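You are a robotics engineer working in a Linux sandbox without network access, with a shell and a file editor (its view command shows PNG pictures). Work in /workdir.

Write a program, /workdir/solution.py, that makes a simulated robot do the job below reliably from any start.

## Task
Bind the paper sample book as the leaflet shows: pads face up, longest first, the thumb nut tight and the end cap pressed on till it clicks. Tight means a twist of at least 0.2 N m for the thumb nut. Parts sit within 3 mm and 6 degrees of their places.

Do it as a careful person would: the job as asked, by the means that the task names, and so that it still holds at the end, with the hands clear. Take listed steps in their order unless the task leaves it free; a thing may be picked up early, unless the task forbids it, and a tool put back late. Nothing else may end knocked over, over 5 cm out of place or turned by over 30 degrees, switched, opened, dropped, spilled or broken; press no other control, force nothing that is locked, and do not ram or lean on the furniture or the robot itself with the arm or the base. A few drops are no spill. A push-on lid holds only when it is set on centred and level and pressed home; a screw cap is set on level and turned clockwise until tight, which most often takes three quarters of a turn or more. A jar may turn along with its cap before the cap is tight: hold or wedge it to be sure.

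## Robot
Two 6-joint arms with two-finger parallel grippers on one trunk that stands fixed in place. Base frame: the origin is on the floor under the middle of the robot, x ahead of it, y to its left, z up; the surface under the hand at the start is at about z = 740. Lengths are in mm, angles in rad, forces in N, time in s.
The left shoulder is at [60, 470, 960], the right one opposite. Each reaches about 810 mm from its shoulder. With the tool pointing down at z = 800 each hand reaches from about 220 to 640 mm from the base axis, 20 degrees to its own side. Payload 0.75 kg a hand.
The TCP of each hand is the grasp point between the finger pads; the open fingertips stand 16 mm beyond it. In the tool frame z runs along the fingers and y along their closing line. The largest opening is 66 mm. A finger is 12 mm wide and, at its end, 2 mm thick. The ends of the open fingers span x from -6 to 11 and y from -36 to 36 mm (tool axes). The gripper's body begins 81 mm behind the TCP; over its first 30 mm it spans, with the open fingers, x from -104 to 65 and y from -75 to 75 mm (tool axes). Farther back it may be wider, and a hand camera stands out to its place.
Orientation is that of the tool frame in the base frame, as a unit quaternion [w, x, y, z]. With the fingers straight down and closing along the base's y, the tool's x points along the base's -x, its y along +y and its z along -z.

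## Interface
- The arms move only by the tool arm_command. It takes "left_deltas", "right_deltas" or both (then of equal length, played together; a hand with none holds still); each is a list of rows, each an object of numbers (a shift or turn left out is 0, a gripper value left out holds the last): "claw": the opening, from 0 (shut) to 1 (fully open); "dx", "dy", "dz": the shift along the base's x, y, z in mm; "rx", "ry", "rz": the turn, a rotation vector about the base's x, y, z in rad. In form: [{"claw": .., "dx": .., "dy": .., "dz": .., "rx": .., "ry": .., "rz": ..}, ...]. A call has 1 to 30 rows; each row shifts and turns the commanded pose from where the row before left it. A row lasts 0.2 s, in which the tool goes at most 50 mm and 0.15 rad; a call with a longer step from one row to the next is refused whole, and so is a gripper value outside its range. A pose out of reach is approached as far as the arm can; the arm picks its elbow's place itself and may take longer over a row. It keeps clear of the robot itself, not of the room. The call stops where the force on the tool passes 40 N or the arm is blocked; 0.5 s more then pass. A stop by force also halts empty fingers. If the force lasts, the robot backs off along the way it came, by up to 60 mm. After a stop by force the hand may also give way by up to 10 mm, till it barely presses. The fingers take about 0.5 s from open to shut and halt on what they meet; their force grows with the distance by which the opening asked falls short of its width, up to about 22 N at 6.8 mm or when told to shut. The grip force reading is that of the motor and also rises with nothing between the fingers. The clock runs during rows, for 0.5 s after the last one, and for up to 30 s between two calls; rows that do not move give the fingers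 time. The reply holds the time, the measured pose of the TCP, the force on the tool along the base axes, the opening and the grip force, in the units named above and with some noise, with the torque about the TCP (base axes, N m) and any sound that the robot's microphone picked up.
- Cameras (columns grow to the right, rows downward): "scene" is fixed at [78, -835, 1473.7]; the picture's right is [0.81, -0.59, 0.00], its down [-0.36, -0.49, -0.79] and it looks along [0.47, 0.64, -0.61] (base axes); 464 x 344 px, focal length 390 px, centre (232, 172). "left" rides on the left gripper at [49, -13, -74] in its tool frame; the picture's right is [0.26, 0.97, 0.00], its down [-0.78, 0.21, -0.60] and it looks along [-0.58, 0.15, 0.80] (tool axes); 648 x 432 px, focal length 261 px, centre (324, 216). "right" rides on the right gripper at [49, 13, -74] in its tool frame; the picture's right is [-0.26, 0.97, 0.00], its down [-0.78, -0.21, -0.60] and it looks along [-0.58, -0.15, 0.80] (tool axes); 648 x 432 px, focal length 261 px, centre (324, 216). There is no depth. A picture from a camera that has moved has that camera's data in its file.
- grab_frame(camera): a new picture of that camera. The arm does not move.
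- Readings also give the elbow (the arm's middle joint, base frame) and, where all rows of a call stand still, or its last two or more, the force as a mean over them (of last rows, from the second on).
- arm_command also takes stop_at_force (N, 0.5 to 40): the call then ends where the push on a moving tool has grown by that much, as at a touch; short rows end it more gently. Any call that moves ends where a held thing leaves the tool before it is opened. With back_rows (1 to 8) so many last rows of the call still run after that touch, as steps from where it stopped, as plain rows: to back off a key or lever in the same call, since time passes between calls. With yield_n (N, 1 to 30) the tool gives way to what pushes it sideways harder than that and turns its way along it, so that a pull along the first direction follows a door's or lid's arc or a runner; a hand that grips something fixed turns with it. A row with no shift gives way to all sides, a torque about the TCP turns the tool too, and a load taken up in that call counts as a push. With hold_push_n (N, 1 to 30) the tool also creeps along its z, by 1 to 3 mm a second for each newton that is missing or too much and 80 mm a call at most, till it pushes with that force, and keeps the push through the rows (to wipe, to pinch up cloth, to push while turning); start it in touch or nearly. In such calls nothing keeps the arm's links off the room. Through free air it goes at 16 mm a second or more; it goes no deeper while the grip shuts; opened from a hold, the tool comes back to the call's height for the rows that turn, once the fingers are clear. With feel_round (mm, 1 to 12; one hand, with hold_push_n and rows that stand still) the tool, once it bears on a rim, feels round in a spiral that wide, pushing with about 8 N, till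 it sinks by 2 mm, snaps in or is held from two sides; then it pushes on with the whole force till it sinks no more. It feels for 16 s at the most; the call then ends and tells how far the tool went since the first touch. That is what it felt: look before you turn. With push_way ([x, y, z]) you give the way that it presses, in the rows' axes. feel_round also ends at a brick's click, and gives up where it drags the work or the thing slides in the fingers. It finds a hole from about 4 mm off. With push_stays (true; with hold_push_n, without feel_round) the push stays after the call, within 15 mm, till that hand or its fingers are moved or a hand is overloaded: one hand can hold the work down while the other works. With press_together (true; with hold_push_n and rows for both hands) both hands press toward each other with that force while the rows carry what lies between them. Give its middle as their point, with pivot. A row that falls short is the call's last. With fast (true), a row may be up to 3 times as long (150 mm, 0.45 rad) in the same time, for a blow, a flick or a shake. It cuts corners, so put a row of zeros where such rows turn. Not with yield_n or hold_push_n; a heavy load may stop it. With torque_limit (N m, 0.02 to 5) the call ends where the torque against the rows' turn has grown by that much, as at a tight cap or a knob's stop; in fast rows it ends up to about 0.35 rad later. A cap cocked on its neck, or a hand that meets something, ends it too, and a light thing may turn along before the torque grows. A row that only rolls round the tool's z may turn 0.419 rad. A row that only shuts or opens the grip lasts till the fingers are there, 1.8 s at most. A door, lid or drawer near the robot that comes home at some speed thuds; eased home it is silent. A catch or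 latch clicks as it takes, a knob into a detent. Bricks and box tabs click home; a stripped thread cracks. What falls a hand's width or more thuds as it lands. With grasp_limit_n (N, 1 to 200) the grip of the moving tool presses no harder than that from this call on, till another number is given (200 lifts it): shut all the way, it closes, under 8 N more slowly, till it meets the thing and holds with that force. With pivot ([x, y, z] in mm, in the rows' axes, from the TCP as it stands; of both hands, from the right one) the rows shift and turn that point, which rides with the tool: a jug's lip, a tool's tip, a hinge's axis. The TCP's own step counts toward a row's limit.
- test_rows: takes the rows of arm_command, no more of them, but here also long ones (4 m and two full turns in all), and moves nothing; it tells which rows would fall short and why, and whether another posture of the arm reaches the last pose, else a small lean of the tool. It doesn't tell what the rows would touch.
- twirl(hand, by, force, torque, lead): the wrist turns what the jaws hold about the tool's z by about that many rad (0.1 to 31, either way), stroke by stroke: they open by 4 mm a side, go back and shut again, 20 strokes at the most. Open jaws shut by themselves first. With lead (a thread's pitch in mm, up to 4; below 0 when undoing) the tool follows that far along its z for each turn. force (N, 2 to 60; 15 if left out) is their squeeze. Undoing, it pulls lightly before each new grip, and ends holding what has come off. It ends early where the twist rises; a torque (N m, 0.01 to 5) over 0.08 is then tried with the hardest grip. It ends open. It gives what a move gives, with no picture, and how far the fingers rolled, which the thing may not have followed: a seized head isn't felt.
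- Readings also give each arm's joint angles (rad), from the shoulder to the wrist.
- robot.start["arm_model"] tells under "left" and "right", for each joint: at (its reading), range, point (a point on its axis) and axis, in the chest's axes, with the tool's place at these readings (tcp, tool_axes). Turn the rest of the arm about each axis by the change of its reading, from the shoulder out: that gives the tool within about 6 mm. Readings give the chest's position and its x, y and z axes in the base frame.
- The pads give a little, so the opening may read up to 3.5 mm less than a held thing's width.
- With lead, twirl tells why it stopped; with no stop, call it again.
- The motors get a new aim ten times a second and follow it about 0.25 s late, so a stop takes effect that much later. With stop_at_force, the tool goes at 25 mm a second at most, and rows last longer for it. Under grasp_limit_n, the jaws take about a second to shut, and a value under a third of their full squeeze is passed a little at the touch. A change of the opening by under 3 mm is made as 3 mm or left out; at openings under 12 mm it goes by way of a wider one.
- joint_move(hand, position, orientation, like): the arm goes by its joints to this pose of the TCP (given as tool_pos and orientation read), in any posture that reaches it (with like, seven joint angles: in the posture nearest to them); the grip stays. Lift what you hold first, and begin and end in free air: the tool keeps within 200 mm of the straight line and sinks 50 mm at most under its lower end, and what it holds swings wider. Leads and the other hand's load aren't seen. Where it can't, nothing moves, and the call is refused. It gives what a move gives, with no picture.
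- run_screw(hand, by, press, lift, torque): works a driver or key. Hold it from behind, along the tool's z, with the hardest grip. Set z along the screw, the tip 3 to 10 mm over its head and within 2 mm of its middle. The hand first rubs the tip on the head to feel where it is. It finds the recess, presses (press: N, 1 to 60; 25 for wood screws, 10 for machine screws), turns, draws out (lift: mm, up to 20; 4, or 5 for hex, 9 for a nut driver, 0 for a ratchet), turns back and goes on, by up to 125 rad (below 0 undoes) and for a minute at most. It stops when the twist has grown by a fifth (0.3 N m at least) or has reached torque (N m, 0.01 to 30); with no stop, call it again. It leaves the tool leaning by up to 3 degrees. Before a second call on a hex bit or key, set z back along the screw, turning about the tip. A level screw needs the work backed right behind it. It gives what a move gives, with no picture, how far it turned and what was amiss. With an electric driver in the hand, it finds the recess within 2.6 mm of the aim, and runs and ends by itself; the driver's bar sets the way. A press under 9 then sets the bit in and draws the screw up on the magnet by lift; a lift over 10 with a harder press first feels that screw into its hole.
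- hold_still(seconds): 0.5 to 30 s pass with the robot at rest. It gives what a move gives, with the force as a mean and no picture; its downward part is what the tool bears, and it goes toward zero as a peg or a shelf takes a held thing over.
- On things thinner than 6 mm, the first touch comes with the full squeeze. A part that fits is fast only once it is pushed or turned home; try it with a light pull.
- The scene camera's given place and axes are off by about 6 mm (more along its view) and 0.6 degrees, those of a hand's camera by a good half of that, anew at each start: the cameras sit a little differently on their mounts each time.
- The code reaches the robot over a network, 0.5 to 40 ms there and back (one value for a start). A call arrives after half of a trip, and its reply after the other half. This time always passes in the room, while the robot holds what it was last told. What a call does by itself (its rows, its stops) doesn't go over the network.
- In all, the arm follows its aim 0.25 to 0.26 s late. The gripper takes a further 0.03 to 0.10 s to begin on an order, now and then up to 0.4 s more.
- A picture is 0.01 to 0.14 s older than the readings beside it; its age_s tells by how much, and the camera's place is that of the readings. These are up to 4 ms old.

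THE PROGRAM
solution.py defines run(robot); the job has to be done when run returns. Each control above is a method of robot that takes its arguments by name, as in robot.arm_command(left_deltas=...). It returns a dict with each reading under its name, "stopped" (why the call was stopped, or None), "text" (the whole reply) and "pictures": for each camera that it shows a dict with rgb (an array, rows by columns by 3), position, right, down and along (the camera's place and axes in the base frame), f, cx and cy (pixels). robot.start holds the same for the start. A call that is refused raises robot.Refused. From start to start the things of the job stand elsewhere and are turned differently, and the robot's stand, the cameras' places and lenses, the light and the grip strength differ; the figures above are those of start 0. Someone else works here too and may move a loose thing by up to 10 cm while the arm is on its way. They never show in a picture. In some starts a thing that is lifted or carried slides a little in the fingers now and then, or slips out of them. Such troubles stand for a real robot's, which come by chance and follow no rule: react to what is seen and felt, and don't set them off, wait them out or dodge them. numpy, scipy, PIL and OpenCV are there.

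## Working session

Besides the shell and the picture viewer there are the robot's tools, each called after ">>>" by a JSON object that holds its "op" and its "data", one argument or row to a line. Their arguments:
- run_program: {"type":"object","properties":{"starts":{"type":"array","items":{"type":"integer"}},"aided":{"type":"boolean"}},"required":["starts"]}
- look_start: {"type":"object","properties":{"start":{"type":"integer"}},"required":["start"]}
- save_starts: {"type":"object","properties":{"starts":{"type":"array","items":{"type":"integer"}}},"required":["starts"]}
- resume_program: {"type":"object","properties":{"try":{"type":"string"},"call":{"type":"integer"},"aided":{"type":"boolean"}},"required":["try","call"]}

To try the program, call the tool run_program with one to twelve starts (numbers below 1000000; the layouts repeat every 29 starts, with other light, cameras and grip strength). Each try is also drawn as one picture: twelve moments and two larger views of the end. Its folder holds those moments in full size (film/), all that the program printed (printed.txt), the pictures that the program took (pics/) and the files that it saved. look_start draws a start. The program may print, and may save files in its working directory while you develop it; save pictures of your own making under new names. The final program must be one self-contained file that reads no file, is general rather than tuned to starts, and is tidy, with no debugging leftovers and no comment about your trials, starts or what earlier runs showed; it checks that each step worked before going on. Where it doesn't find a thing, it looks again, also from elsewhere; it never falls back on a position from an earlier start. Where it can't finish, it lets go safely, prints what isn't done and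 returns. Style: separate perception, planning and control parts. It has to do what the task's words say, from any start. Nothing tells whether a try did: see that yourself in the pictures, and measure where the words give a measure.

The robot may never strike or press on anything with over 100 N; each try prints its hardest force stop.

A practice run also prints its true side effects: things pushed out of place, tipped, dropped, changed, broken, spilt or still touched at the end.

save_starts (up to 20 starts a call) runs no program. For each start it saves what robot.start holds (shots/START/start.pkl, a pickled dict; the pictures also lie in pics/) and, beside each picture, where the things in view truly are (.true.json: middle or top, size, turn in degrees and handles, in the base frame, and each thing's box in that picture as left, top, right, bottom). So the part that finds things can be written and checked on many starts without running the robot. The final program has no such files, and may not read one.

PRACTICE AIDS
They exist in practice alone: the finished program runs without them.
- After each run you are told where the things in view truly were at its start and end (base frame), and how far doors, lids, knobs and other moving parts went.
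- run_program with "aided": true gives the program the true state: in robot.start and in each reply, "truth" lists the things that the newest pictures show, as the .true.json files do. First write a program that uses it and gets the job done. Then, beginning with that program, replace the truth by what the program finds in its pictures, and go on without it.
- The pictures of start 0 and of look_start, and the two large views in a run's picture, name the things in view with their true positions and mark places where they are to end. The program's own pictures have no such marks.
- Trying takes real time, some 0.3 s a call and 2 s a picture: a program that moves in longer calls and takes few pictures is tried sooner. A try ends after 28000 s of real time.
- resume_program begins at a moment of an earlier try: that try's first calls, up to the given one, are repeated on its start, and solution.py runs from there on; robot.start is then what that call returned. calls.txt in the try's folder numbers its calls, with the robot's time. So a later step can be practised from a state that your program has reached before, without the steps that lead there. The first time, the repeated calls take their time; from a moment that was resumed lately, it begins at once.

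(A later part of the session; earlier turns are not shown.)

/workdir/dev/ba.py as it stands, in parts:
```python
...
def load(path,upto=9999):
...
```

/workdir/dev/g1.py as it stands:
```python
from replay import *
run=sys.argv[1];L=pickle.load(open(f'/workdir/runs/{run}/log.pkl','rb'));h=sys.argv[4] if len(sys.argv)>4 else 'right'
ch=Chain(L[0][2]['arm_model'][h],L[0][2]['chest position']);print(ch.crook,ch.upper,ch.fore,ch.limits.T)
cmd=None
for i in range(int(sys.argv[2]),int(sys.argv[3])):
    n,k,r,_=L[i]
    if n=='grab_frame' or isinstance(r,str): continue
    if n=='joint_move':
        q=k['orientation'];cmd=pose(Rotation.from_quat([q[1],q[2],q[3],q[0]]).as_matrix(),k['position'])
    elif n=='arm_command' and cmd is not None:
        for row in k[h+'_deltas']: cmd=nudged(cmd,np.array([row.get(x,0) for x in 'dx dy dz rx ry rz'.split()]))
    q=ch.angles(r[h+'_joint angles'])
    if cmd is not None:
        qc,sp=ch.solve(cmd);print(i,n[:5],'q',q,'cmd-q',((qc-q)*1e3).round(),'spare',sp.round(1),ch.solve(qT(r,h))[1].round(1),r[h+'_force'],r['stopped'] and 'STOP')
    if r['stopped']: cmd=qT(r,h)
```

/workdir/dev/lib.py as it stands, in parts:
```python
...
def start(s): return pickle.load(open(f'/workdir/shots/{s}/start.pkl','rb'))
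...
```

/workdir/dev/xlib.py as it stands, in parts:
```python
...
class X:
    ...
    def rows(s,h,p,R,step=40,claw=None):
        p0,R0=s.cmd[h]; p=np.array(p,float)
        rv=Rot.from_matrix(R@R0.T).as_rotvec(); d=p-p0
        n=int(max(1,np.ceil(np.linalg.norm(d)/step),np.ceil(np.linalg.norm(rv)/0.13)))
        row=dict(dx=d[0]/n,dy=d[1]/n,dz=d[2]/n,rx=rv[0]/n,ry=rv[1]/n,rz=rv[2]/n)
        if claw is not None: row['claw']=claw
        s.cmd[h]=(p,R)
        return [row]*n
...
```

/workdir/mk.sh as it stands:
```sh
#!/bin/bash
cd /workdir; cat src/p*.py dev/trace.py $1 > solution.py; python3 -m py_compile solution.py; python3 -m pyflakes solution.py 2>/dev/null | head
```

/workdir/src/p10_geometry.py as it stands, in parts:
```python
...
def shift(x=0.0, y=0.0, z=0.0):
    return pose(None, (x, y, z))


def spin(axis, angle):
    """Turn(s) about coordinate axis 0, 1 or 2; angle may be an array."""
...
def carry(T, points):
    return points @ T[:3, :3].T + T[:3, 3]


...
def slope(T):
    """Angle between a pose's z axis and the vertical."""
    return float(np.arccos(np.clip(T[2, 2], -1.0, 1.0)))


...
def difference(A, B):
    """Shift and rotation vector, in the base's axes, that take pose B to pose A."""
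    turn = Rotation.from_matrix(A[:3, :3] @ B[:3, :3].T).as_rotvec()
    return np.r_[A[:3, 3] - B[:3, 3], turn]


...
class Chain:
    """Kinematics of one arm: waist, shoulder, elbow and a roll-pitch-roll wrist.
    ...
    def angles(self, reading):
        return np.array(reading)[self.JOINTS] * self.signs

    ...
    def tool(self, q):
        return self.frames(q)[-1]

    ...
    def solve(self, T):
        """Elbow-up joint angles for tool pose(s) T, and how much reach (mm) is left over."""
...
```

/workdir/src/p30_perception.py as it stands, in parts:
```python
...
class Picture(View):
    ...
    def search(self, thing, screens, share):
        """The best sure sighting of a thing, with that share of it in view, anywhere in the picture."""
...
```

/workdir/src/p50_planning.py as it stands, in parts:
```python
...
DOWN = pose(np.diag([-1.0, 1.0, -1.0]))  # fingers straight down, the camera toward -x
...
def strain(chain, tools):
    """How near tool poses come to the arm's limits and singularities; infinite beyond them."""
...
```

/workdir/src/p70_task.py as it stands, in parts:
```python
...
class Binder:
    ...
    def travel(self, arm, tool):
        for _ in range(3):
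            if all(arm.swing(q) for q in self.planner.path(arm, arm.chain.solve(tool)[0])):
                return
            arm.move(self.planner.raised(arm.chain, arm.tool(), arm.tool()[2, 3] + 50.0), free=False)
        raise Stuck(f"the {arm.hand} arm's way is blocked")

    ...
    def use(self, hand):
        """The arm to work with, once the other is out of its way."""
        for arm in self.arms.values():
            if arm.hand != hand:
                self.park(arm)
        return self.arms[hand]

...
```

```bash
cd /workdir && cat > dev/x7.py <<'E'

def _run(robot):
    B=Binder(robot);out=[]
    for hand,s in(('right',-1),):
        arm=B.use(hand);B.travel(arm,shift(380,s*250,900)@DOWN)
        for y,z,yaw,lean in product((450,300,150,0,-120),(760,880),np.arange(8)*np.pi/4,(0,.45,-.45)):
            T=shift(400,s*y,z)@spin(2,yaw)@spin(1,lean)@DOWN
            if not np.isfinite(strain(arm.nominal,T)): continue
            q=arm.nominal.solve(T)[0];rows=[];C=arm.command
            for P in [arm.nominal.tool(arm.q+(q-arm.q)*k/4) for k in(1,2,3,4)]+[shift(-10.*k)@T for k in range(1,27)]:
                rows.append(dict(zip(("dx","dy","dz","rx","ry","rz"),difference(P,C).tolist())));C=P
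            r=robot._r.test_rows(**{hand+'_deltas':rows});out.append((hand,T,r))
    _pickle.dump(out,open('tr.pkl','wb'));print(len(out),out[30][2])
E
./mk.sh dev/x7.py; cd dev; python3 - <<'E'
from lib import *
for s in range(29):
    for c in('scene',):
        for t in json.load(open(f'/workdir/shots/{s}/pics/000_{c}.true.json'))['things']:
            if t.get('tilt',0)>1: print(s,t['name'],t['centre'],t['yaw'],t['tilt'],t['foot_top_z'],t.get('size'))
E
```

```text
6 clamp plate [634.0, -442.0, 750.0] -163.0 30 [740.0, 759.0] [56.0, 26.0, 6.0]
12 clamp plate [779.0, -485.0, 753.0] -9.0 13 [745.0, 761.0] [56.0, 26.0, 6.0]
18 clamp plate [658.0, -400.0, 750.0] -137.0 14 [740.0, 760.0] [56.0, 26.0, 6.0]
20 clamp plate [544.0, -471.0, 750.0] 89.0 14 [740.0, 760.0] [56.0, 26.0, 6.0]
27 clamp plate [551.0, -586.0, 753.0] -159.0 28 [740.0, 766.0] [56.0, 26.0, 6.0]
```

>>> {"op": "run_program", "data": {
  "starts": [17]
}}

```text
start 17: the program ran to its end; ended at 6 s after 163 calls; force stops 0; side effects: none; picture: runs/024_start17/film.png
truly, at the start (base frame, mm): sample book stand middle [572.0, -164.0, 797.0], turned -6.0 degrees; white sample pad middle [502.0, 45.0, 755.0], turned -84.0 degrees; pink sample pad middle [672.0, -395.0, 755.0], turned -94.0 degrees; yellow sample pad middle [502.0, -395.0, 755.0], turned -88.0 degrees; blue sample pad middle [586.0, 50.0, 755.0], turned -89.0 degrees; green sample pad middle [417.0, 40.0, 755.0], turned -84.0 degrees; orange sample pad middle [587.0, -395.0, 755.0], turned -94.0 degrees; purple sample pad middle [411.0, 212.0, 755.0], turned -88.0 degrees; cream sample pad middle [571.0, -551.0, 755.0], turned -89.0 degrees; red sample pad middle [581.0, 212.0, 755.0], turned -87.0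 degrees; cover board middle [496.0, 212.0, 754.0], turned -87.0 degrees; clamp plate middle [329.0, -308.0, 743.0], turned 178.0 degrees; thumb nut middle [445.0, -121.0, 747.0], turned 174.0 degrees; end cap middle [367.0, -443.0, 748.0], turned -78.0 degrees; slat rest middle [502.0, 45.0, 746.0], turned -87.0 degrees; slat rest middle [496.0, 212.0, 746.0], turned -90.0 degrees
truly, at the end (base frame, mm): sample book stand middle [572.0, -164.0, 797.0], turned -6.0 degrees; white sample pad middle [502.0, 45.0, 755.0], turned -84.0 degrees; pink sample pad middle [672.0, -395.0, 755.0], turned -94.0 degrees; yellow sample pad middle [502.0, -395.0, 755.0], turned -88.0 degrees; blue sample pad middle [586.0, 50.0, 755.0], turned -89.0 degrees; green sample pad middle [417.0, 40.0, 755.0], turned -84.0 degrees; orange sample pad middle [587.0, -395.0, 755.0], turned -94.0 degrees; purple sample pad middle [411.0, 212.0, 755.0], turned -88.0 degrees; cream sample pad middle [571.0, -551.0, 755.0], turned -89.0 degrees; red sample pad middle [581.0, 212.0, 755.0], turned -87.0 degrees; cover board middle [496.0, 212.0, 754.0], turned -87.0 degrees; clamp plate middle [329.0, -308.0, 743.0], turned 178.0 degrees; thumb nut middle [445.0, -121.0, 747.0], turned 174.0 degrees; end cap middle [367.0, -443.0, 748.0], turned -78.0 degrees; slat rest middle [587.0, -395.0, 746.0], turned -90.0 degrees; slat rest middle [502.0, 45.0, 746.0], turned -87.0 degrees
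161 {'stopped': None, 'text': "right hand would fall short: row 23, 24, 25, 26, 27, 28, 29, 30 (row 23: the arm would meet the robot's body; short by 4.0 mm and 0.0 rad; no clear posture reaches the last pose from here)", 'right hand would fall short': "row 23, 24, 25, 26, 27, 28, 29, 30 (row 23: the arm would meet the robot's body; short by 4.0 mm and 0.0 rad; no clear posture reaches the last pose from here)", 'pictures': {}}
cpu 2
```

```bash
cd /workdir/dev && cat > g2.py <<'E'
from lib import *
import re,collections
D=pickle.load(open('/workdir/runs/024_start17/tr.pkl','rb'));S=start(17);ch=Chain(S['arm_model']['right'],S['chest position'])
why=collections.Counter();B=[]
for h,T,r in D:
    t=r['text'];m=re.search(r'row (\d+): ([^;]*);',t)
    if not m: why['ok']+=1;B.append((T,None));continue
    why[m.group(2)]+=1
    if 'body' in m.group(2) and int(m.group(1))>4: B.append((T,int(m.group(1))-4))
print(why)
rows=collections.defaultdict(list)
for T,k in B:
    lean=slope(T@DOWN);a=np.degrees(np.arctan2(T[0,1]*-1,T[1,1]))
    rows[(T[1,3],T[2,3])].append(f"{a:.0f}/{np.degrees(np.arcsin(T[2,0])):.0f}:{'-' if k is None else 400-10*k}")
for k,v in rows.items(): print(k,' '.join(v))
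pickle.dump(B,open('/tmp/B.pkl','wb'))
E
python3 g2.py; ls /workdir/shots/12/pics; python3 - <<'E'
import cv2,json,numpy as np
ims=[]
for s in(6,12,18,20,27):
    im=cv2.imread(f'/workdir/shots/{s}/pics/000_scene.png')
    t=[t for t in json.load(open(f'/workdir/shots/{s}/pics/000_scene.true.json'))['things'] if 'clamp' in t['name']][0]
    b=[v for k,v in t.items() if 'box' in k][0];x,y=int((b[0]+b[2])/2),int((b[1]+b[3])/2)
    im=cv2.copyMakeBorder(im,60,60,60,60,0)[y+15:y+105,x:x+120];ims.append(cv2.resize(im,None,fx=3.5,fy=3.5,interpolation=cv2.INTER_CUBIC))
ims.append(cv2.resize(cv2.imread(sorted(__import__('glob').glob('/workdir/runs/023_start6/pics/*right.png'))[-3])[60:330,144:504],ims[0].shape[1::-1]))
cv2.imwrite('/workdir/v/m.png',np.vstack([np.hstack(ims[:3]),np.hstack(ims[3:])]))
E
```

```text
Counter({"the arm would meet the robot's body": 100, 'ok': 57, 'joint 6 at its end (1 is at the shoulder)': 4})
(np.float64(-450.0), np.float64(760.0)) -0/0:230 -0/26:180 45/0:230 45/26:210 45/-26:260 90/0:250 90/26:250 90/-26:250 135/0:240 135/26:290 135/-26:210 -135/0:250 -135/26:290 -135/-26:210 -90/0:250 -90/26:250 -90/-26:250 -45/0:230 -45/26:210 -45/-26:260
(np.float64(-450.0), np.float64(880.0)) -0/0:170 -0/26:180 -0/-26:210 45/0:190 45/26:200 45/-26:210 90/0:200 90/26:200 90/-26:200 135/0:190 135/26:210 135/-26:190 180/26:270 -135/0:190 -135/26:210 -135/-26:190 -90/0:200 -90/26:210 -90/-26:200 -45/0:200 -45/26:190 -45/-26:210
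(np.float64(-300.0), np.float64(760.0)) -0/0:230 -0/26:180 -0/-26:260 45/0:230 45/26:210 90/0:250 90/26:250 90/-26:250 135/0:240 135/26:290 135/-26:210 180/0:200 180/26:320 180/-26:180 -135/0:240 -90/0:250 -90/26:250 -90/-26:250 -45/0:230 -45/26:210 -45/-26:260
(np.float64(-300.0), np.float64(880.0)) -0/0:- -0/26:- -0/-26:- 45/0:- 45/26:- 45/-26:- 90/0:- 90/26:- 90/-26:- 135/0:- 135/26:- 135/-26:- 180/0:- 180/26:- 180/-26:- -90/0:- -90/26:140 -90/-26:- -45/0:- -45/26:- -45/-26:-
(np.float64(-150.0), np.float64(760.0)) -0/0:230 -0/26:180 -0/-26:260 45/0:230 45/26:210 90/0:250 90/26:250 90/-26:250 135/0:240 135/26:290 135/-26:210 180/0:200 180/26:320 180/-26:180 -90/0:250 -90/26:250 -90/-26:250 -45/0:230 -45/26:210 -45/-26:260
(np.float64(-150.0), np.float64(880.0)) -0/0:- -0/26:- -0/-26:- 45/0:- 45/26:- 45/-26:- 90/0:- 90/26:- 90/-26:- 135/0:- 135/26:- 135/-26:- 180/0:- 180/26:- 180/-26:- -90/0:- -90/26:- -90/-26:- -45/0:- -45/26:- -45/-26:-
(np.float64(0.0), np.float64(760.0)) -0/0:230 -0/-26:260 45/0:230 45/-26:260 90/0:250 90/-26:250 135/0:240 135/-26:210 180/0:200 180/26:320 -135/0:230 -135/26:290 -90/0:250 -90/26:250 -45/0:230 -45/26:210
(np.float64(0.0), np.float64(880.0)) -0/0:- -0/-26:- 45/0:- 45/-26:- 90/0:- 90/-26:- 135/0:- 135/-26:- 180/0:- 180/26:- -135/0:- -135/26:- -90/0:- -90/26:- -45/0:- -45/26:-
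000_left.json
000_left.png
000_left.true.json
000_right.json
000_right.png
000_right.true.json
000_scene.json
000_scene.png
000_scene.true.json
```

View /workdir/v/m.png

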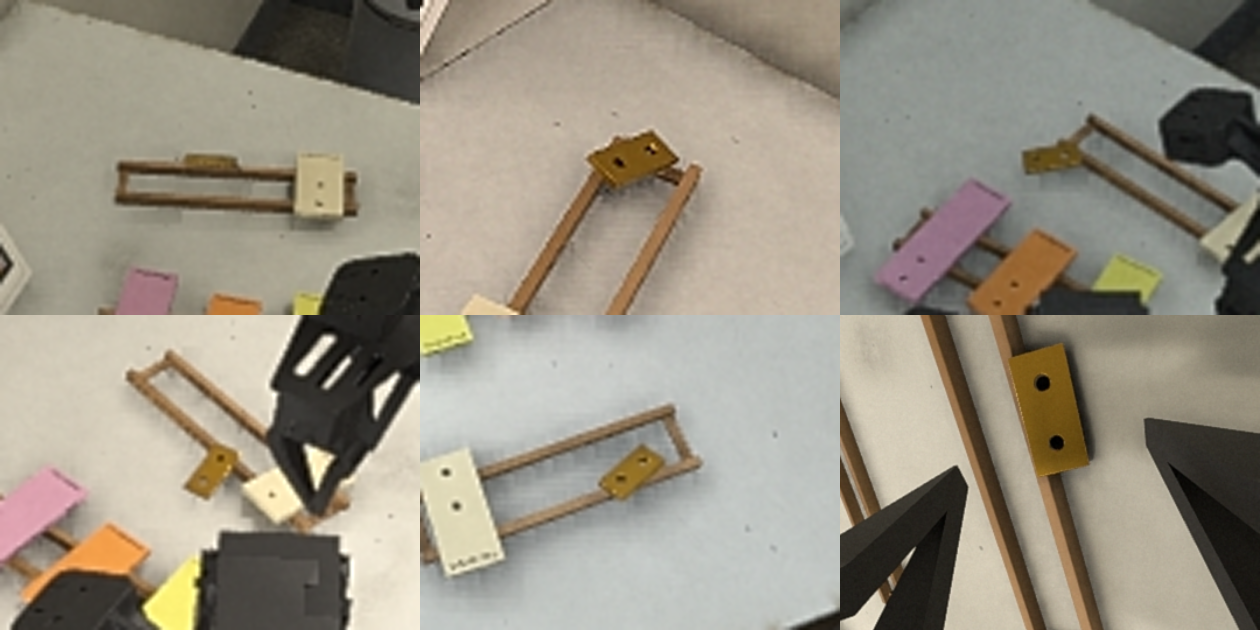

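```bash
cd /workdir/dev && cat > g3.py <<'E'
from lib import *
B=pickle.load(open('/tmp/B.pkl','rb'));B=[(T,k) for T,k in B if not(T[1,3]==-450 and T[2,3]==880)]
def limit(T,P,X0,Z0):
    w=carry(T,P);w=w[w[:,2]<Z0]
    return (X0-w[:,0].min()+400) if len(w) else 0
for P,X0,Z0 in[(np.array([[0,75,-81],[0,-75,-81],[55,0,-65],[-104,0,-111],[-28,0,-81],[0,0,0]]),X0,Z0) for X0 in(180,) for Z0 in(840,850,860,865,880)]+[(np.array([[0,75,-81],[0,-75,-81],[55,15,-65],[55,-15,-65],[-100,0,-115],[-28,0,-81],[0,0,0]]),180,865)]:
    e=np.array([limit(T,P,X0,Z0)-(400-10*k) for T,k in B if k]);print(X0,Z0,np.percentile(e,[0,10,50,90,100]),max(limit(T,P,X0,Z0) for T,k in B if not k))
for T,k in B:
    if k and T[1,3] in(-150,0) and T[2,3]<800: print(f"{np.degrees(np.arctan2(-T[0,1],T[1,1])):.0f}/{np.degrees(np.arcsin(T[2,0])):.0f}:{limit(T,P,X0,Z0)-400+10*k:.0f}",end=' ')
E
python3 g3.py
cat > g4.py <<'E'
from replay import *
import glob
# height error at the end of swings, by the way that the shoulder was told to go
res=[]
for run in sys.argv[1:]:
    L=pickle.load(open(f'/workdir/runs/{run}/log.pkl','rb'));last={}
    chs={h:Chain(L[0][2]['arm_model'][h],L[0][2]['chest position']) for h in('left','right')}
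    for i,(n,k,r,_) in enumerate(L):
        if isinstance(r,str) or 'left_tool_pos' not in r: continue
        if n=='joint_move':
            h=k['hand'];ch=chs[h];qc=ch.angles(k['like']);q=ch.angles(r[h+'_joint angles']);q0=last[h]
            res.append((run[-2:],i,q[1]-q0[1],q[2]-q0[2],np.abs(q-q0).max(),(qc-q)[1],(qc-q)[2],q[1]))
        for h in chs: last[h]=chs[h].angles(r[h+'_joint angles'])
R=np.array([x[2:] for x in res])
for a,b in[(-9,-.3),(-.3,-.1),(-.1,-.04),(-.04,-.015),(-.015,.015),(.015,.04),(.04,.1),(.1,.3),(.3,9)]:
    m=(R[:,0]>a)&(R[:,0]<=b);print(a,b,m.sum(),np.percentile(R[m,3]*1e3,[0,5,25,50,75,95,100]).round())
print([(x[0],x[1],np.round(x[2:],3)) for x in res if x[0]=='t3' and 148<x[1]<153])
E
echo; python3 g4.py 023_start3 023_start6 023_start0 023_start17 021_start1 021_start2 021_start4;  python3 g1.py 023_start3 147 160
```

```text
180 840 [-140.    -70.     -2.05    5.      5.  ] 0
180 850 [-140.     -6.97    3.03    5.     21.25] 0
180 860 [-140.     -6.97    3.03    5.     21.25] 0
180 865 [-140.     -6.97    3.03    5.     21.25] 0
180 880 [-140.     -2.2     3.29   13.54   84.  ] 0
180 865 [-140.     -6.97    3.03    5.     21.25] 0
-0/0:5 -0/26:21 -0/-26:-2 45/0:3 45/26:-2 90/0:5 90/26:5 90/-26:5 135/0:-7 135/26:-11 135/-26:-2 180/0:8 180/26:0 180/-26:0 -90/0:5 -90/26:5 -90/-26:5 -45/0:3 -45/26:-2 -45/-26:-2 -0/0:5 -0/-26:-2 45/0:3 45/-26:-2 90/0:5 90/-26:5 135/0:-7 135/-26:-2 180/0:8 180/26:0 -135/0:3 -135/26:-11 -90/0:5 -90/26:5 -45/0:3 -45/26:-2 
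-9 -0.3 133 [-52. -47. -29. -23. -20. -19. -18.]
-0.3 -0.1 155 [-58. -53. -48. -45. -40. -34. -24.]
-0.1 -0.04 116 [-59. -54. -51. -47. -44. -39. -20.]
-0.04 -0.015 61 [-60. -53. -50. -47. -43. -37. -24.]
-0.015 0.015 110 [-59. -51. -39. -30. -23.  -6.  -1.]
0.015 0.04 27 [-43.  -7.  -6.  -4.  -3.  -2.  -1.]
0.04 0.1 85 [-57. -10.  -6.  -5.  -3.   0.   2.]
0.1 0.3 153 [-53. -49.  -8.  -5.  -2.   0.   9.]
0.3 9 119 [-55. -10.  -7.  -5.  -3.  -0.   4.]
[('t3', 150, array([-0.11, -0.03,  0.11, -0.04, -0.01,  0.35])), ('t3', 151, array([ 0.43, -0.87,  3.53, -0.05, -0.  ,  0.78]))]
0.1958756105919021 305.8903888650312 300.01614956531927 [[-3.05 -1.82  0.03 -3.05 -1.83 -3.05]
 [ 3.05  1.22  3.11  3.05  2.2   3.05]]
150 joint q [0.88 0.35 1.94 0.51 0.84 1.58] cmd-q [ -0. -38.  -9.  -3.   3.   8.] spare 213.5 215.5 [-1.2, -0.3, -8.5] None
151 joint q [ 0.99  0.78  1.06 -0.42  1.21 -1.95] cmd-q [ -3. -50.  -4.   2.   1.  -8.] spare 55.6 56.0 [12.3, 21.1, -3.1] None
152 hold_ q [ 0.99  0.78  1.06 -0.42  1.21 -1.95] cmd-q [ -3. -48.  -6.   2.   1.  -8.] spare 55.6 56.2 [12.2, 20.7, -3.6] None
154 arm_c q [ 0.93  0.72  1.16 -0.39  1.1  -2.  ] cmd-q [-27. -50.  -1. -18. -10.  -6.] spare 69.4 69.6 [5.3, 21.7, -2.5] None
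155 arm_c q [ 0.9   0.71  1.17 -0.41  1.09 -2.  ] cmd-q [ -2. -49.  -2.  -4.  -5.  -3.] spare 69.6 69.8 [9.8, 15.1, -3.7] None
156 arm_c q [ 0.91  0.72  1.17 -0.41  1.08 -2.  ] cmd-q [ 1. -6. -9.  4.  1. -0.] spare 68.9 69.9 [-0.6, -0.4, 3.4] None
157 arm_c q [ 0.91  0.72  1.17 -0.41  1.09 -2.  ] cmd-q [ -3. -30.  -5.   3.   5.  -0.] spare 69.2 70.0 [1.4, 1.4, -2.0] None
158 arm_c q [ 0.91  0.72  1.16 -0.41  1.09 -2.  ] cmd-q [-3.  4. -5.  1.  1. -0.] spare 68.9 69.6 [-12.3, -14.5, 6.5] None
```

```bash
cd /workdir && wc -l src/*.py && cat mk.sh && cat src/p10_geometry.py src/p20_things.py
```

```text
  178 src/p10_geometry.py
  158 src/p20_things.py
  352 src/p30_perception.py
  112 src/p40_world.py
  117 src/p45_eyes.py
  332 src/p50_planning.py
  172 src/p60_control.py
  462 src/p70_task.py
 1883 total
#!/bin/bash
cd /workdir; cat src/p*.py dev/trace.py $1 > solution.py; python3 -m py_compile solution.py; python3 -m pyflakes solution.py 2>/dev/null | head
"""Binds the paper sample book: pads, cover and clamp plate on the posts, then nut and end cap."""

import copy
from contextlib import suppress
from dataclasses import dataclass
from itertools import product

import cv2
import numpy as np
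from scipy.spatial.transform import Rotation

# =============================================================================
# Geometry.  Lengths in mm, angles in rad, poses as 4 x 4 matrices.
# =============================================================================

UP = np.array([0.0, 0.0, 1.0])


def rotation(vector):
    return cv2.Rodrigues(np.array(vector, float))[0]


def pose(turn=None, place=(0.0, 0.0, 0.0)):
    T = np.eye(4)
    if turn is not None:
        T[:3, :3] = turn
    T[:3, 3] = place
    return T


def shift(x=0.0, y=0.0, z=0.0):
    return pose(None, (x, y, z))


def spin(axis, angle):
    """Turn(s) about coordinate axis 0, 1 or 2; angle may be an array."""
    angle = np.asarray(angle, float)
    T = np.zeros(angle.shape + (4, 4))
    i, j = (axis + 1) % 3, (axis + 2) % 3
    T[..., axis, axis] = T[..., 3, 3] = 1.0
    T[..., i, i] = T[..., j, j] = np.cos(angle)
    T[..., j, i] = np.sin(angle)
    T[..., i, j] = -T[..., j, i]
    return T


def level(x, y, z, yaw):
    return shift(x, y, z) @ spin(2, yaw)


def from_axes(axes, place):
    """Pose from three axes that are only nearly orthonormal."""
    u, _, vt = np.linalg.svd(np.transpose(axes))
    return pose(u @ vt, place)


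def inverse(T):
    out = np.zeros_like(T)
    R = np.swapaxes(T[..., :3, :3], -1, -2)
    out[..., :3, :3] = R
    out[..., :3, 3] = -(R @ T[..., :3, 3:])[..., 0]
    out[..., 3, 3] = 1.0
    return out


def carry(T, points):
    return points @ T[:3, :3].T + T[:3, 3]


def heading(T):
    return np.arctan2(T[..., 1, 0], T[..., 0, 0])


def slope(T):
    """Angle between a pose's z axis and the vertical."""
    return float(np.arccos(np.clip(T[2, 2], -1.0, 1.0)))


def wrap(angle):
    return (angle + np.pi) % (2 * np.pi) - np.pi


def length(v):
    return np.linalg.norm(v, axis=-1)


def unit(v):
    return v / np.maximum(length(v), 1e-9)[..., None]


def difference(A, B):
    """Shift and rotation vector, in the base's axes, that take pose B to pose A."""
    turn = Rotation.from_matrix(A[:3, :3] @ B[:3, :3].T).as_rotvec()
    return np.r_[A[:3, 3] - B[:3, 3], turn]


def nudged(T, step):
    """Inverse of difference: pose T shifted and turned in the base's axes."""
    return pose(rotation(step[3:]) @ T[:3, :3], T[:3, 3] + step[:3])


def blend(A, B, share):
    return nudged(A, difference(B, A) * share)


class Chain:
    """Kinematics of one arm: waist, shoulder, elbow and a roll-pitch-roll wrist.

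    Joint angles are those of the right arm; the left arm's readings are mirrored into them.
    """

    JOINTS = [0, 1, 3, 4, 5, 6]
    AXES = (2, 1, 1, 2, 1, 2)

    def __init__(self, model, chest):
        points = np.array(model["point"])[self.JOINTS] + chest[2] * UP
        mirror = np.sign(model["axis"][0][2])
        self.signs = np.array([mirror, 1, 1, mirror, 1, mirror])
        self.limits = np.array(model["range"])[self.JOINTS]
        self.zero = np.zeros(6)
        self.base = shift(*points[1])
        upper = points[2] - points[1]
        self.upper = length(upper)
        self.fore = length(points[4] - points[2])
        self.hand = shift(z=length(model["tcp"] + chest[2] * UP - points[4]))
        at = self.angles(model["at"])
        self.crook = np.arctan2(upper[0] * np.cos(at[0]) + upper[1] * np.sin(at[0]), upper[2]) - at[1]

    def angles(self, reading):
        return np.array(reading)[self.JOINTS] * self.signs

    def reading(self, q):
        return np.insert(q * self.signs, 2, 0.0).tolist()

    def corrected(self, errors):
        """This arm with errors in its joints' zeros, its base, its links and its hand."""
        other = copy.copy(self)
        other.zero = errors[:6]
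        other.base = nudged(self.base, errors[6:12])
        other.upper, other.fore = self.upper + errors[12], self.fore + errors[13]
        other.hand = self.hand @ nudged(np.eye(4), errors[14:20] + errors[20:26])
        return other

    def frames(self, q):
        """Frames of the six joints and of the tool."""
        links = [np.eye(4)] * 6
        links[2] = shift(self.upper * np.sin(self.crook), 0.0, self.upper * np.cos(self.crook))
        links[3] = shift(z=self.fore)
        T, out = self.base, []
        for link, axis, angle in zip(links, self.AXES, q + self.zero):
            T = T @ link @ spin(axis, angle)
            out.append(T)
        return out + [T @ self.hand]

    def tool(self, q):
        return self.frames(q)[-1]

    def jacobian(self, q):
        frames = self.frames(q)
        axes = np.array([F[:3, k] for F, k in zip(frames, self.AXES)])
        levers = frames[-1][:3, 3] - np.array([F[:3, 3] for F in frames[:6]])
        return np.vstack([np.cross(axes, levers).T, axes.T])

    def solve(self, T):
        """Elbow-up joint angles for tool pose(s) T, and how much reach (mm) is left over."""
        T = inverse(self.base) @ T @ inverse(self.hand)
        wrist = T[..., :3, 3]
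        a, b = self.upper, self.fore
        span = np.clip(length(wrist), 50.0, a + b - 0.01)
        bend = np.arccos((span * span - a * a - b * b) / (2 * a * b))
        lift = np.arctan2(b * np.sin(bend), a + b * np.cos(bend))
        waist = np.arctan2(wrist[..., 1], wrist[..., 0])
        shoulder = np.arctan2(length(wrist[..., :2]), wrist[..., 2]) - lift - self.crook
        elbow = bend + self.crook
        W = inverse(spin(2, waist) @ spin(1, shoulder + elbow)) @ T
        q = np.stack([waist, shoulder, elbow, np.arctan2(W[..., 1, 2], W[..., 0, 2]),
                      np.arccos(np.clip(W[..., 2, 2], -1, 1)), np.arctan2(W[..., 2, 1], -W[..., 2, 0])], axis=-1)
        return wrap(q - self.zero), a + b - length(wrist)


# =============================================================================
# The things of the job, as the leaflet shows them.  A part's frame lies on its
# underside at its first hole, with x toward its far end.  The stand's frame
# lies on its base at the tall post, so a bound part is just raised from there.
# =============================================================================

TABLE = 740.0
REST = TABLE + 12.0
POST_PITCH = 28.0
BASE = 14.0
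TALL_POST = 100.0
SHORT_POST = 73.0
WORK_AREA = np.array([[230.0, -760.0], [810.0, 540.0]])


@dataclass(frozen=True)
class Colour:
    """Log ratios red/green and green/blue and a range of brightness, all relative to the table's."""
    red: float
    yellow: float
    spread: float
    darkest: float = 0.15
    lightest: float = 4.0
    glint: "Colour" = None

    def likeness(self, rgb):
        rgb = rgb + 0.024
        off = np.hypot(np.log(rgb[..., 0] / rgb[..., 1]) - self.red, np.log(rgb[..., 1] / rgb[..., 2]) - self.yellow)
        light = rgb.mean(axis=-1)
        like = 1.0 / (1.0 + (off / self.spread) ** 4 + (self.darkest / light) ** 8 + (light / self.lightest) ** 8)
        return np.maximum(like, self.glint.likeness(rgb)) if self.glint else like


BLACK = Colour(0.0, 0.0, 0.25, 0.0, 0.5)
BRASS = Colour(0.26, 1.05, 0.28, 0.1, glint=Colour(0.1, 0.6, 0.45, 1.05))
STEEL = Colour(0.0, 0.0, 0.2, 0.1)
WOOD = Colour(0.24, 0.3, 0.12, 0.12)
BARE = Colour(0.0, 0.0, 0.06, 0.42)


class Solid:
    """An upright prism on the x axis: a box, or a rod where no width is given."""

    def __init__(self, colour, back, front, bottom, top, width=None, bevel=0.0, knurl=0.0, trust=1.0):
        self.colour, self.round, self.bevel, self.knurl = colour, width is None, bevel, knurl
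        half = (front - back if self.round else width) / 2
        self.low, self.high = np.array([back, -half, bottom]), np.array([front, half, top])
        self.middle = (self.low + self.high) / 2
        if self.round:
            self.normals = circle(int(np.clip(4 * half, 16, 53)))
            self.rim = self.middle * [1, 1, 0] + half * self.normals
            self.weights = np.full(len(self.rim), trust)
        else:
            corners = np.array([[back, -half, 0], [front, -half, 0], [front, half, 0], [back, half, 0]])
            sides = [np.linspace(a, b, int(length(b - a) / 3) + 4)[1:-1] for a, b in zip(corners, np.roll(corners, -1, 0))]
            self.rim = np.vstack(sides)
            counts = np.array([len(side) for side in sides])
            self.normals = np.repeat([[0.0, -1, 0], [1, 0, 0], [0, 1, 0], [-1, 0, 0]], counts, axis=0)
            self.weights = trust * np.repeat(np.minimum(1.0, 18.0 / counts), counts)  # a side's samples share errors

    def skin(self):
        """Points that stand for it as an obstacle: its top, and the axis of a tall one."""
        axis = np.linspace(self.middle * [1, 1, 0], self.middle * [1, 1, 0] + self.high[2] * UP, 12)
        if self.round:
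            return np.vstack([self.rim[::2] + self.high[2] * UP, axis])
        xs, ys = (np.linspace(a, b, int((b - a) / 9) + 2) for a, b in zip(self.low[:2], self.high[:2]))
        return np.array(list(product(xs, ys, [self.high[2]])))

    def outside(self, points):
        """How far points lie outside this solid's box."""
        return np.maximum(self.low - points, points - self.high).max(axis=-1)

    def hides(self, eye, points):
        """Which points lie behind or in this solid's box, seen from the eye."""
        way = points - eye
        way = np.where(np.abs(way) < 1e-6, 1e-6, way)
        a, b = (self.low - eye) / way, (self.high - eye) / way
        enter, leave = np.minimum(a, b).max(axis=1), np.maximum(a, b).min(axis=1)
        return (enter < leave) & (enter < 1.0 - 1.0 / length(way)) & (leave > 0.0)


def circle(count):
    angles = np.arange(count) * 2 * np.pi / count
    return np.c_[np.cos(angles), np.sin(angles), np.zeros(count)]


@dataclass(eq=False)
class Thing:
    name: str
    solids: list
    holes: tuple = ()
    bore: float = 3.45
    labelled: bool = False

    @property
    def body(self):
        return self.solids[0]

    @property
    def is_stand(self):
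        return len(self.solids) > 1

    @property
    def size(self):
        return self.body.high - self.body.low

    def twin(self, T, like):
        """Of the poses in which a round or symmetric thing looks as at T, the one nearest to another."""
        turn = heading(inverse(T) @ like)
        if not self.body.round:
            turn = np.pi * np.round(turn / np.pi)
        return T @ shift(self.body.middle[0]) @ spin(2, turn) @ shift(-self.body.middle[0])

    def face(self):
        """Points on the plain part of its top."""
        body = self.body
        if body.round:
            return 0.6 * body.rim + body.high[2] * UP
        xs = np.arange(body.low[0] + 4.0, body.high[0] - (14.0 if self.labelled else 3.0), 6.0)
        return np.array([[x, y * body.high[1], body.high[2]] for x in xs for y in (-0.88, -0.5, 0.5, 0.88)])


def slab(name, colour, long, width=48.0, thick=7.0, labelled=True):
    return Thing(name, [Solid(colour, -14.0, long - 14.0, 0.0, thick, width)], (0.0, POST_PITCH), labelled=labelled)


STAND = Thing("stand", [Solid(BLACK, -24.9, 165.4, -BASE, 0.0, 69.7, bevel=0.5),
                        Solid(STEEL, -3.0, 3.0, 0.0, TALL_POST, bevel=0.1),
                        Solid(STEEL, POST_PITCH - 3.0, POST_PITCH + 3.0, 0.0, SHORT_POST, bevel=0.1)])
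PLATE = slab("clamp plate", BRASS, 56.0, 26.0, 6.0, labelled=False)
SLABS = [slab("white pad", Colour(-0.01, -0.075, 0.04, 0.5), 168.0),
         slab("pink pad", Colour(0.28, -0.18, 0.13), 157.0),
         slab("yellow pad", Colour(0.01, 0.64, 0.17), 146.0),
         slab("blue pad", Colour(-0.24, -0.28, 0.15), 135.0),
         slab("green pad", Colour(-0.32, 0.32, 0.14), 124.0),
         slab("orange pad", Colour(0.40, 0.64, 0.17), 113.0),
         slab("purple pad", Colour(0.21, -0.44, 0.14), 102.0),
         slab("cream pad", Colour(0.05, 0.14, 0.07, 0.5), 91.0),
         slab("red pad", Colour(0.89, 0.04, 0.25, 0.1), 80.0),
         slab("cover board", BLACK, 70.0, thick=5.0),
         PLATE]
NUT = Thing("thumb nut", [Solid(BRASS, -13.25, 13.25, 4.5, 14.0, knurl=0.4)], (0.0,), bore=3.0)  # its head
CAP = Thing("end cap", [Solid(BLACK, -7.5, 7.5, 0.0, 16.0, bevel=3.0)])
POST = Thing("post", [Solid(STEEL, -3.0, 3.0, 0.0, 14.0)])  # the piece by which the stand is dragged
PARTS = SLABS + [NUT, CAP]
THINGS = [STAND] + PARTS
SEATS = dict(zip(SLABS + [NUT], np.cumsum([0.0] + [part.size[2] for part in SLABS])))
SEATS[CAP] = TALL_POST - 9.0
THREAD_START = SEATS[NUT] + 6.0  # the nut slides down the post this far


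def loaded_stand(top):
    """The stand as it looks with a part uppermost; that part has some play on the posts."""
    (back, _, _), (front, half, thick) = top.body.low, top.body.high
    solid = Solid(top.body.colour, back, front, SEATS[top], SEATS[top] + thick, 2 * half, trust=0.15)
    return Thing(STAND.name, STAND.solids + [solid])
```

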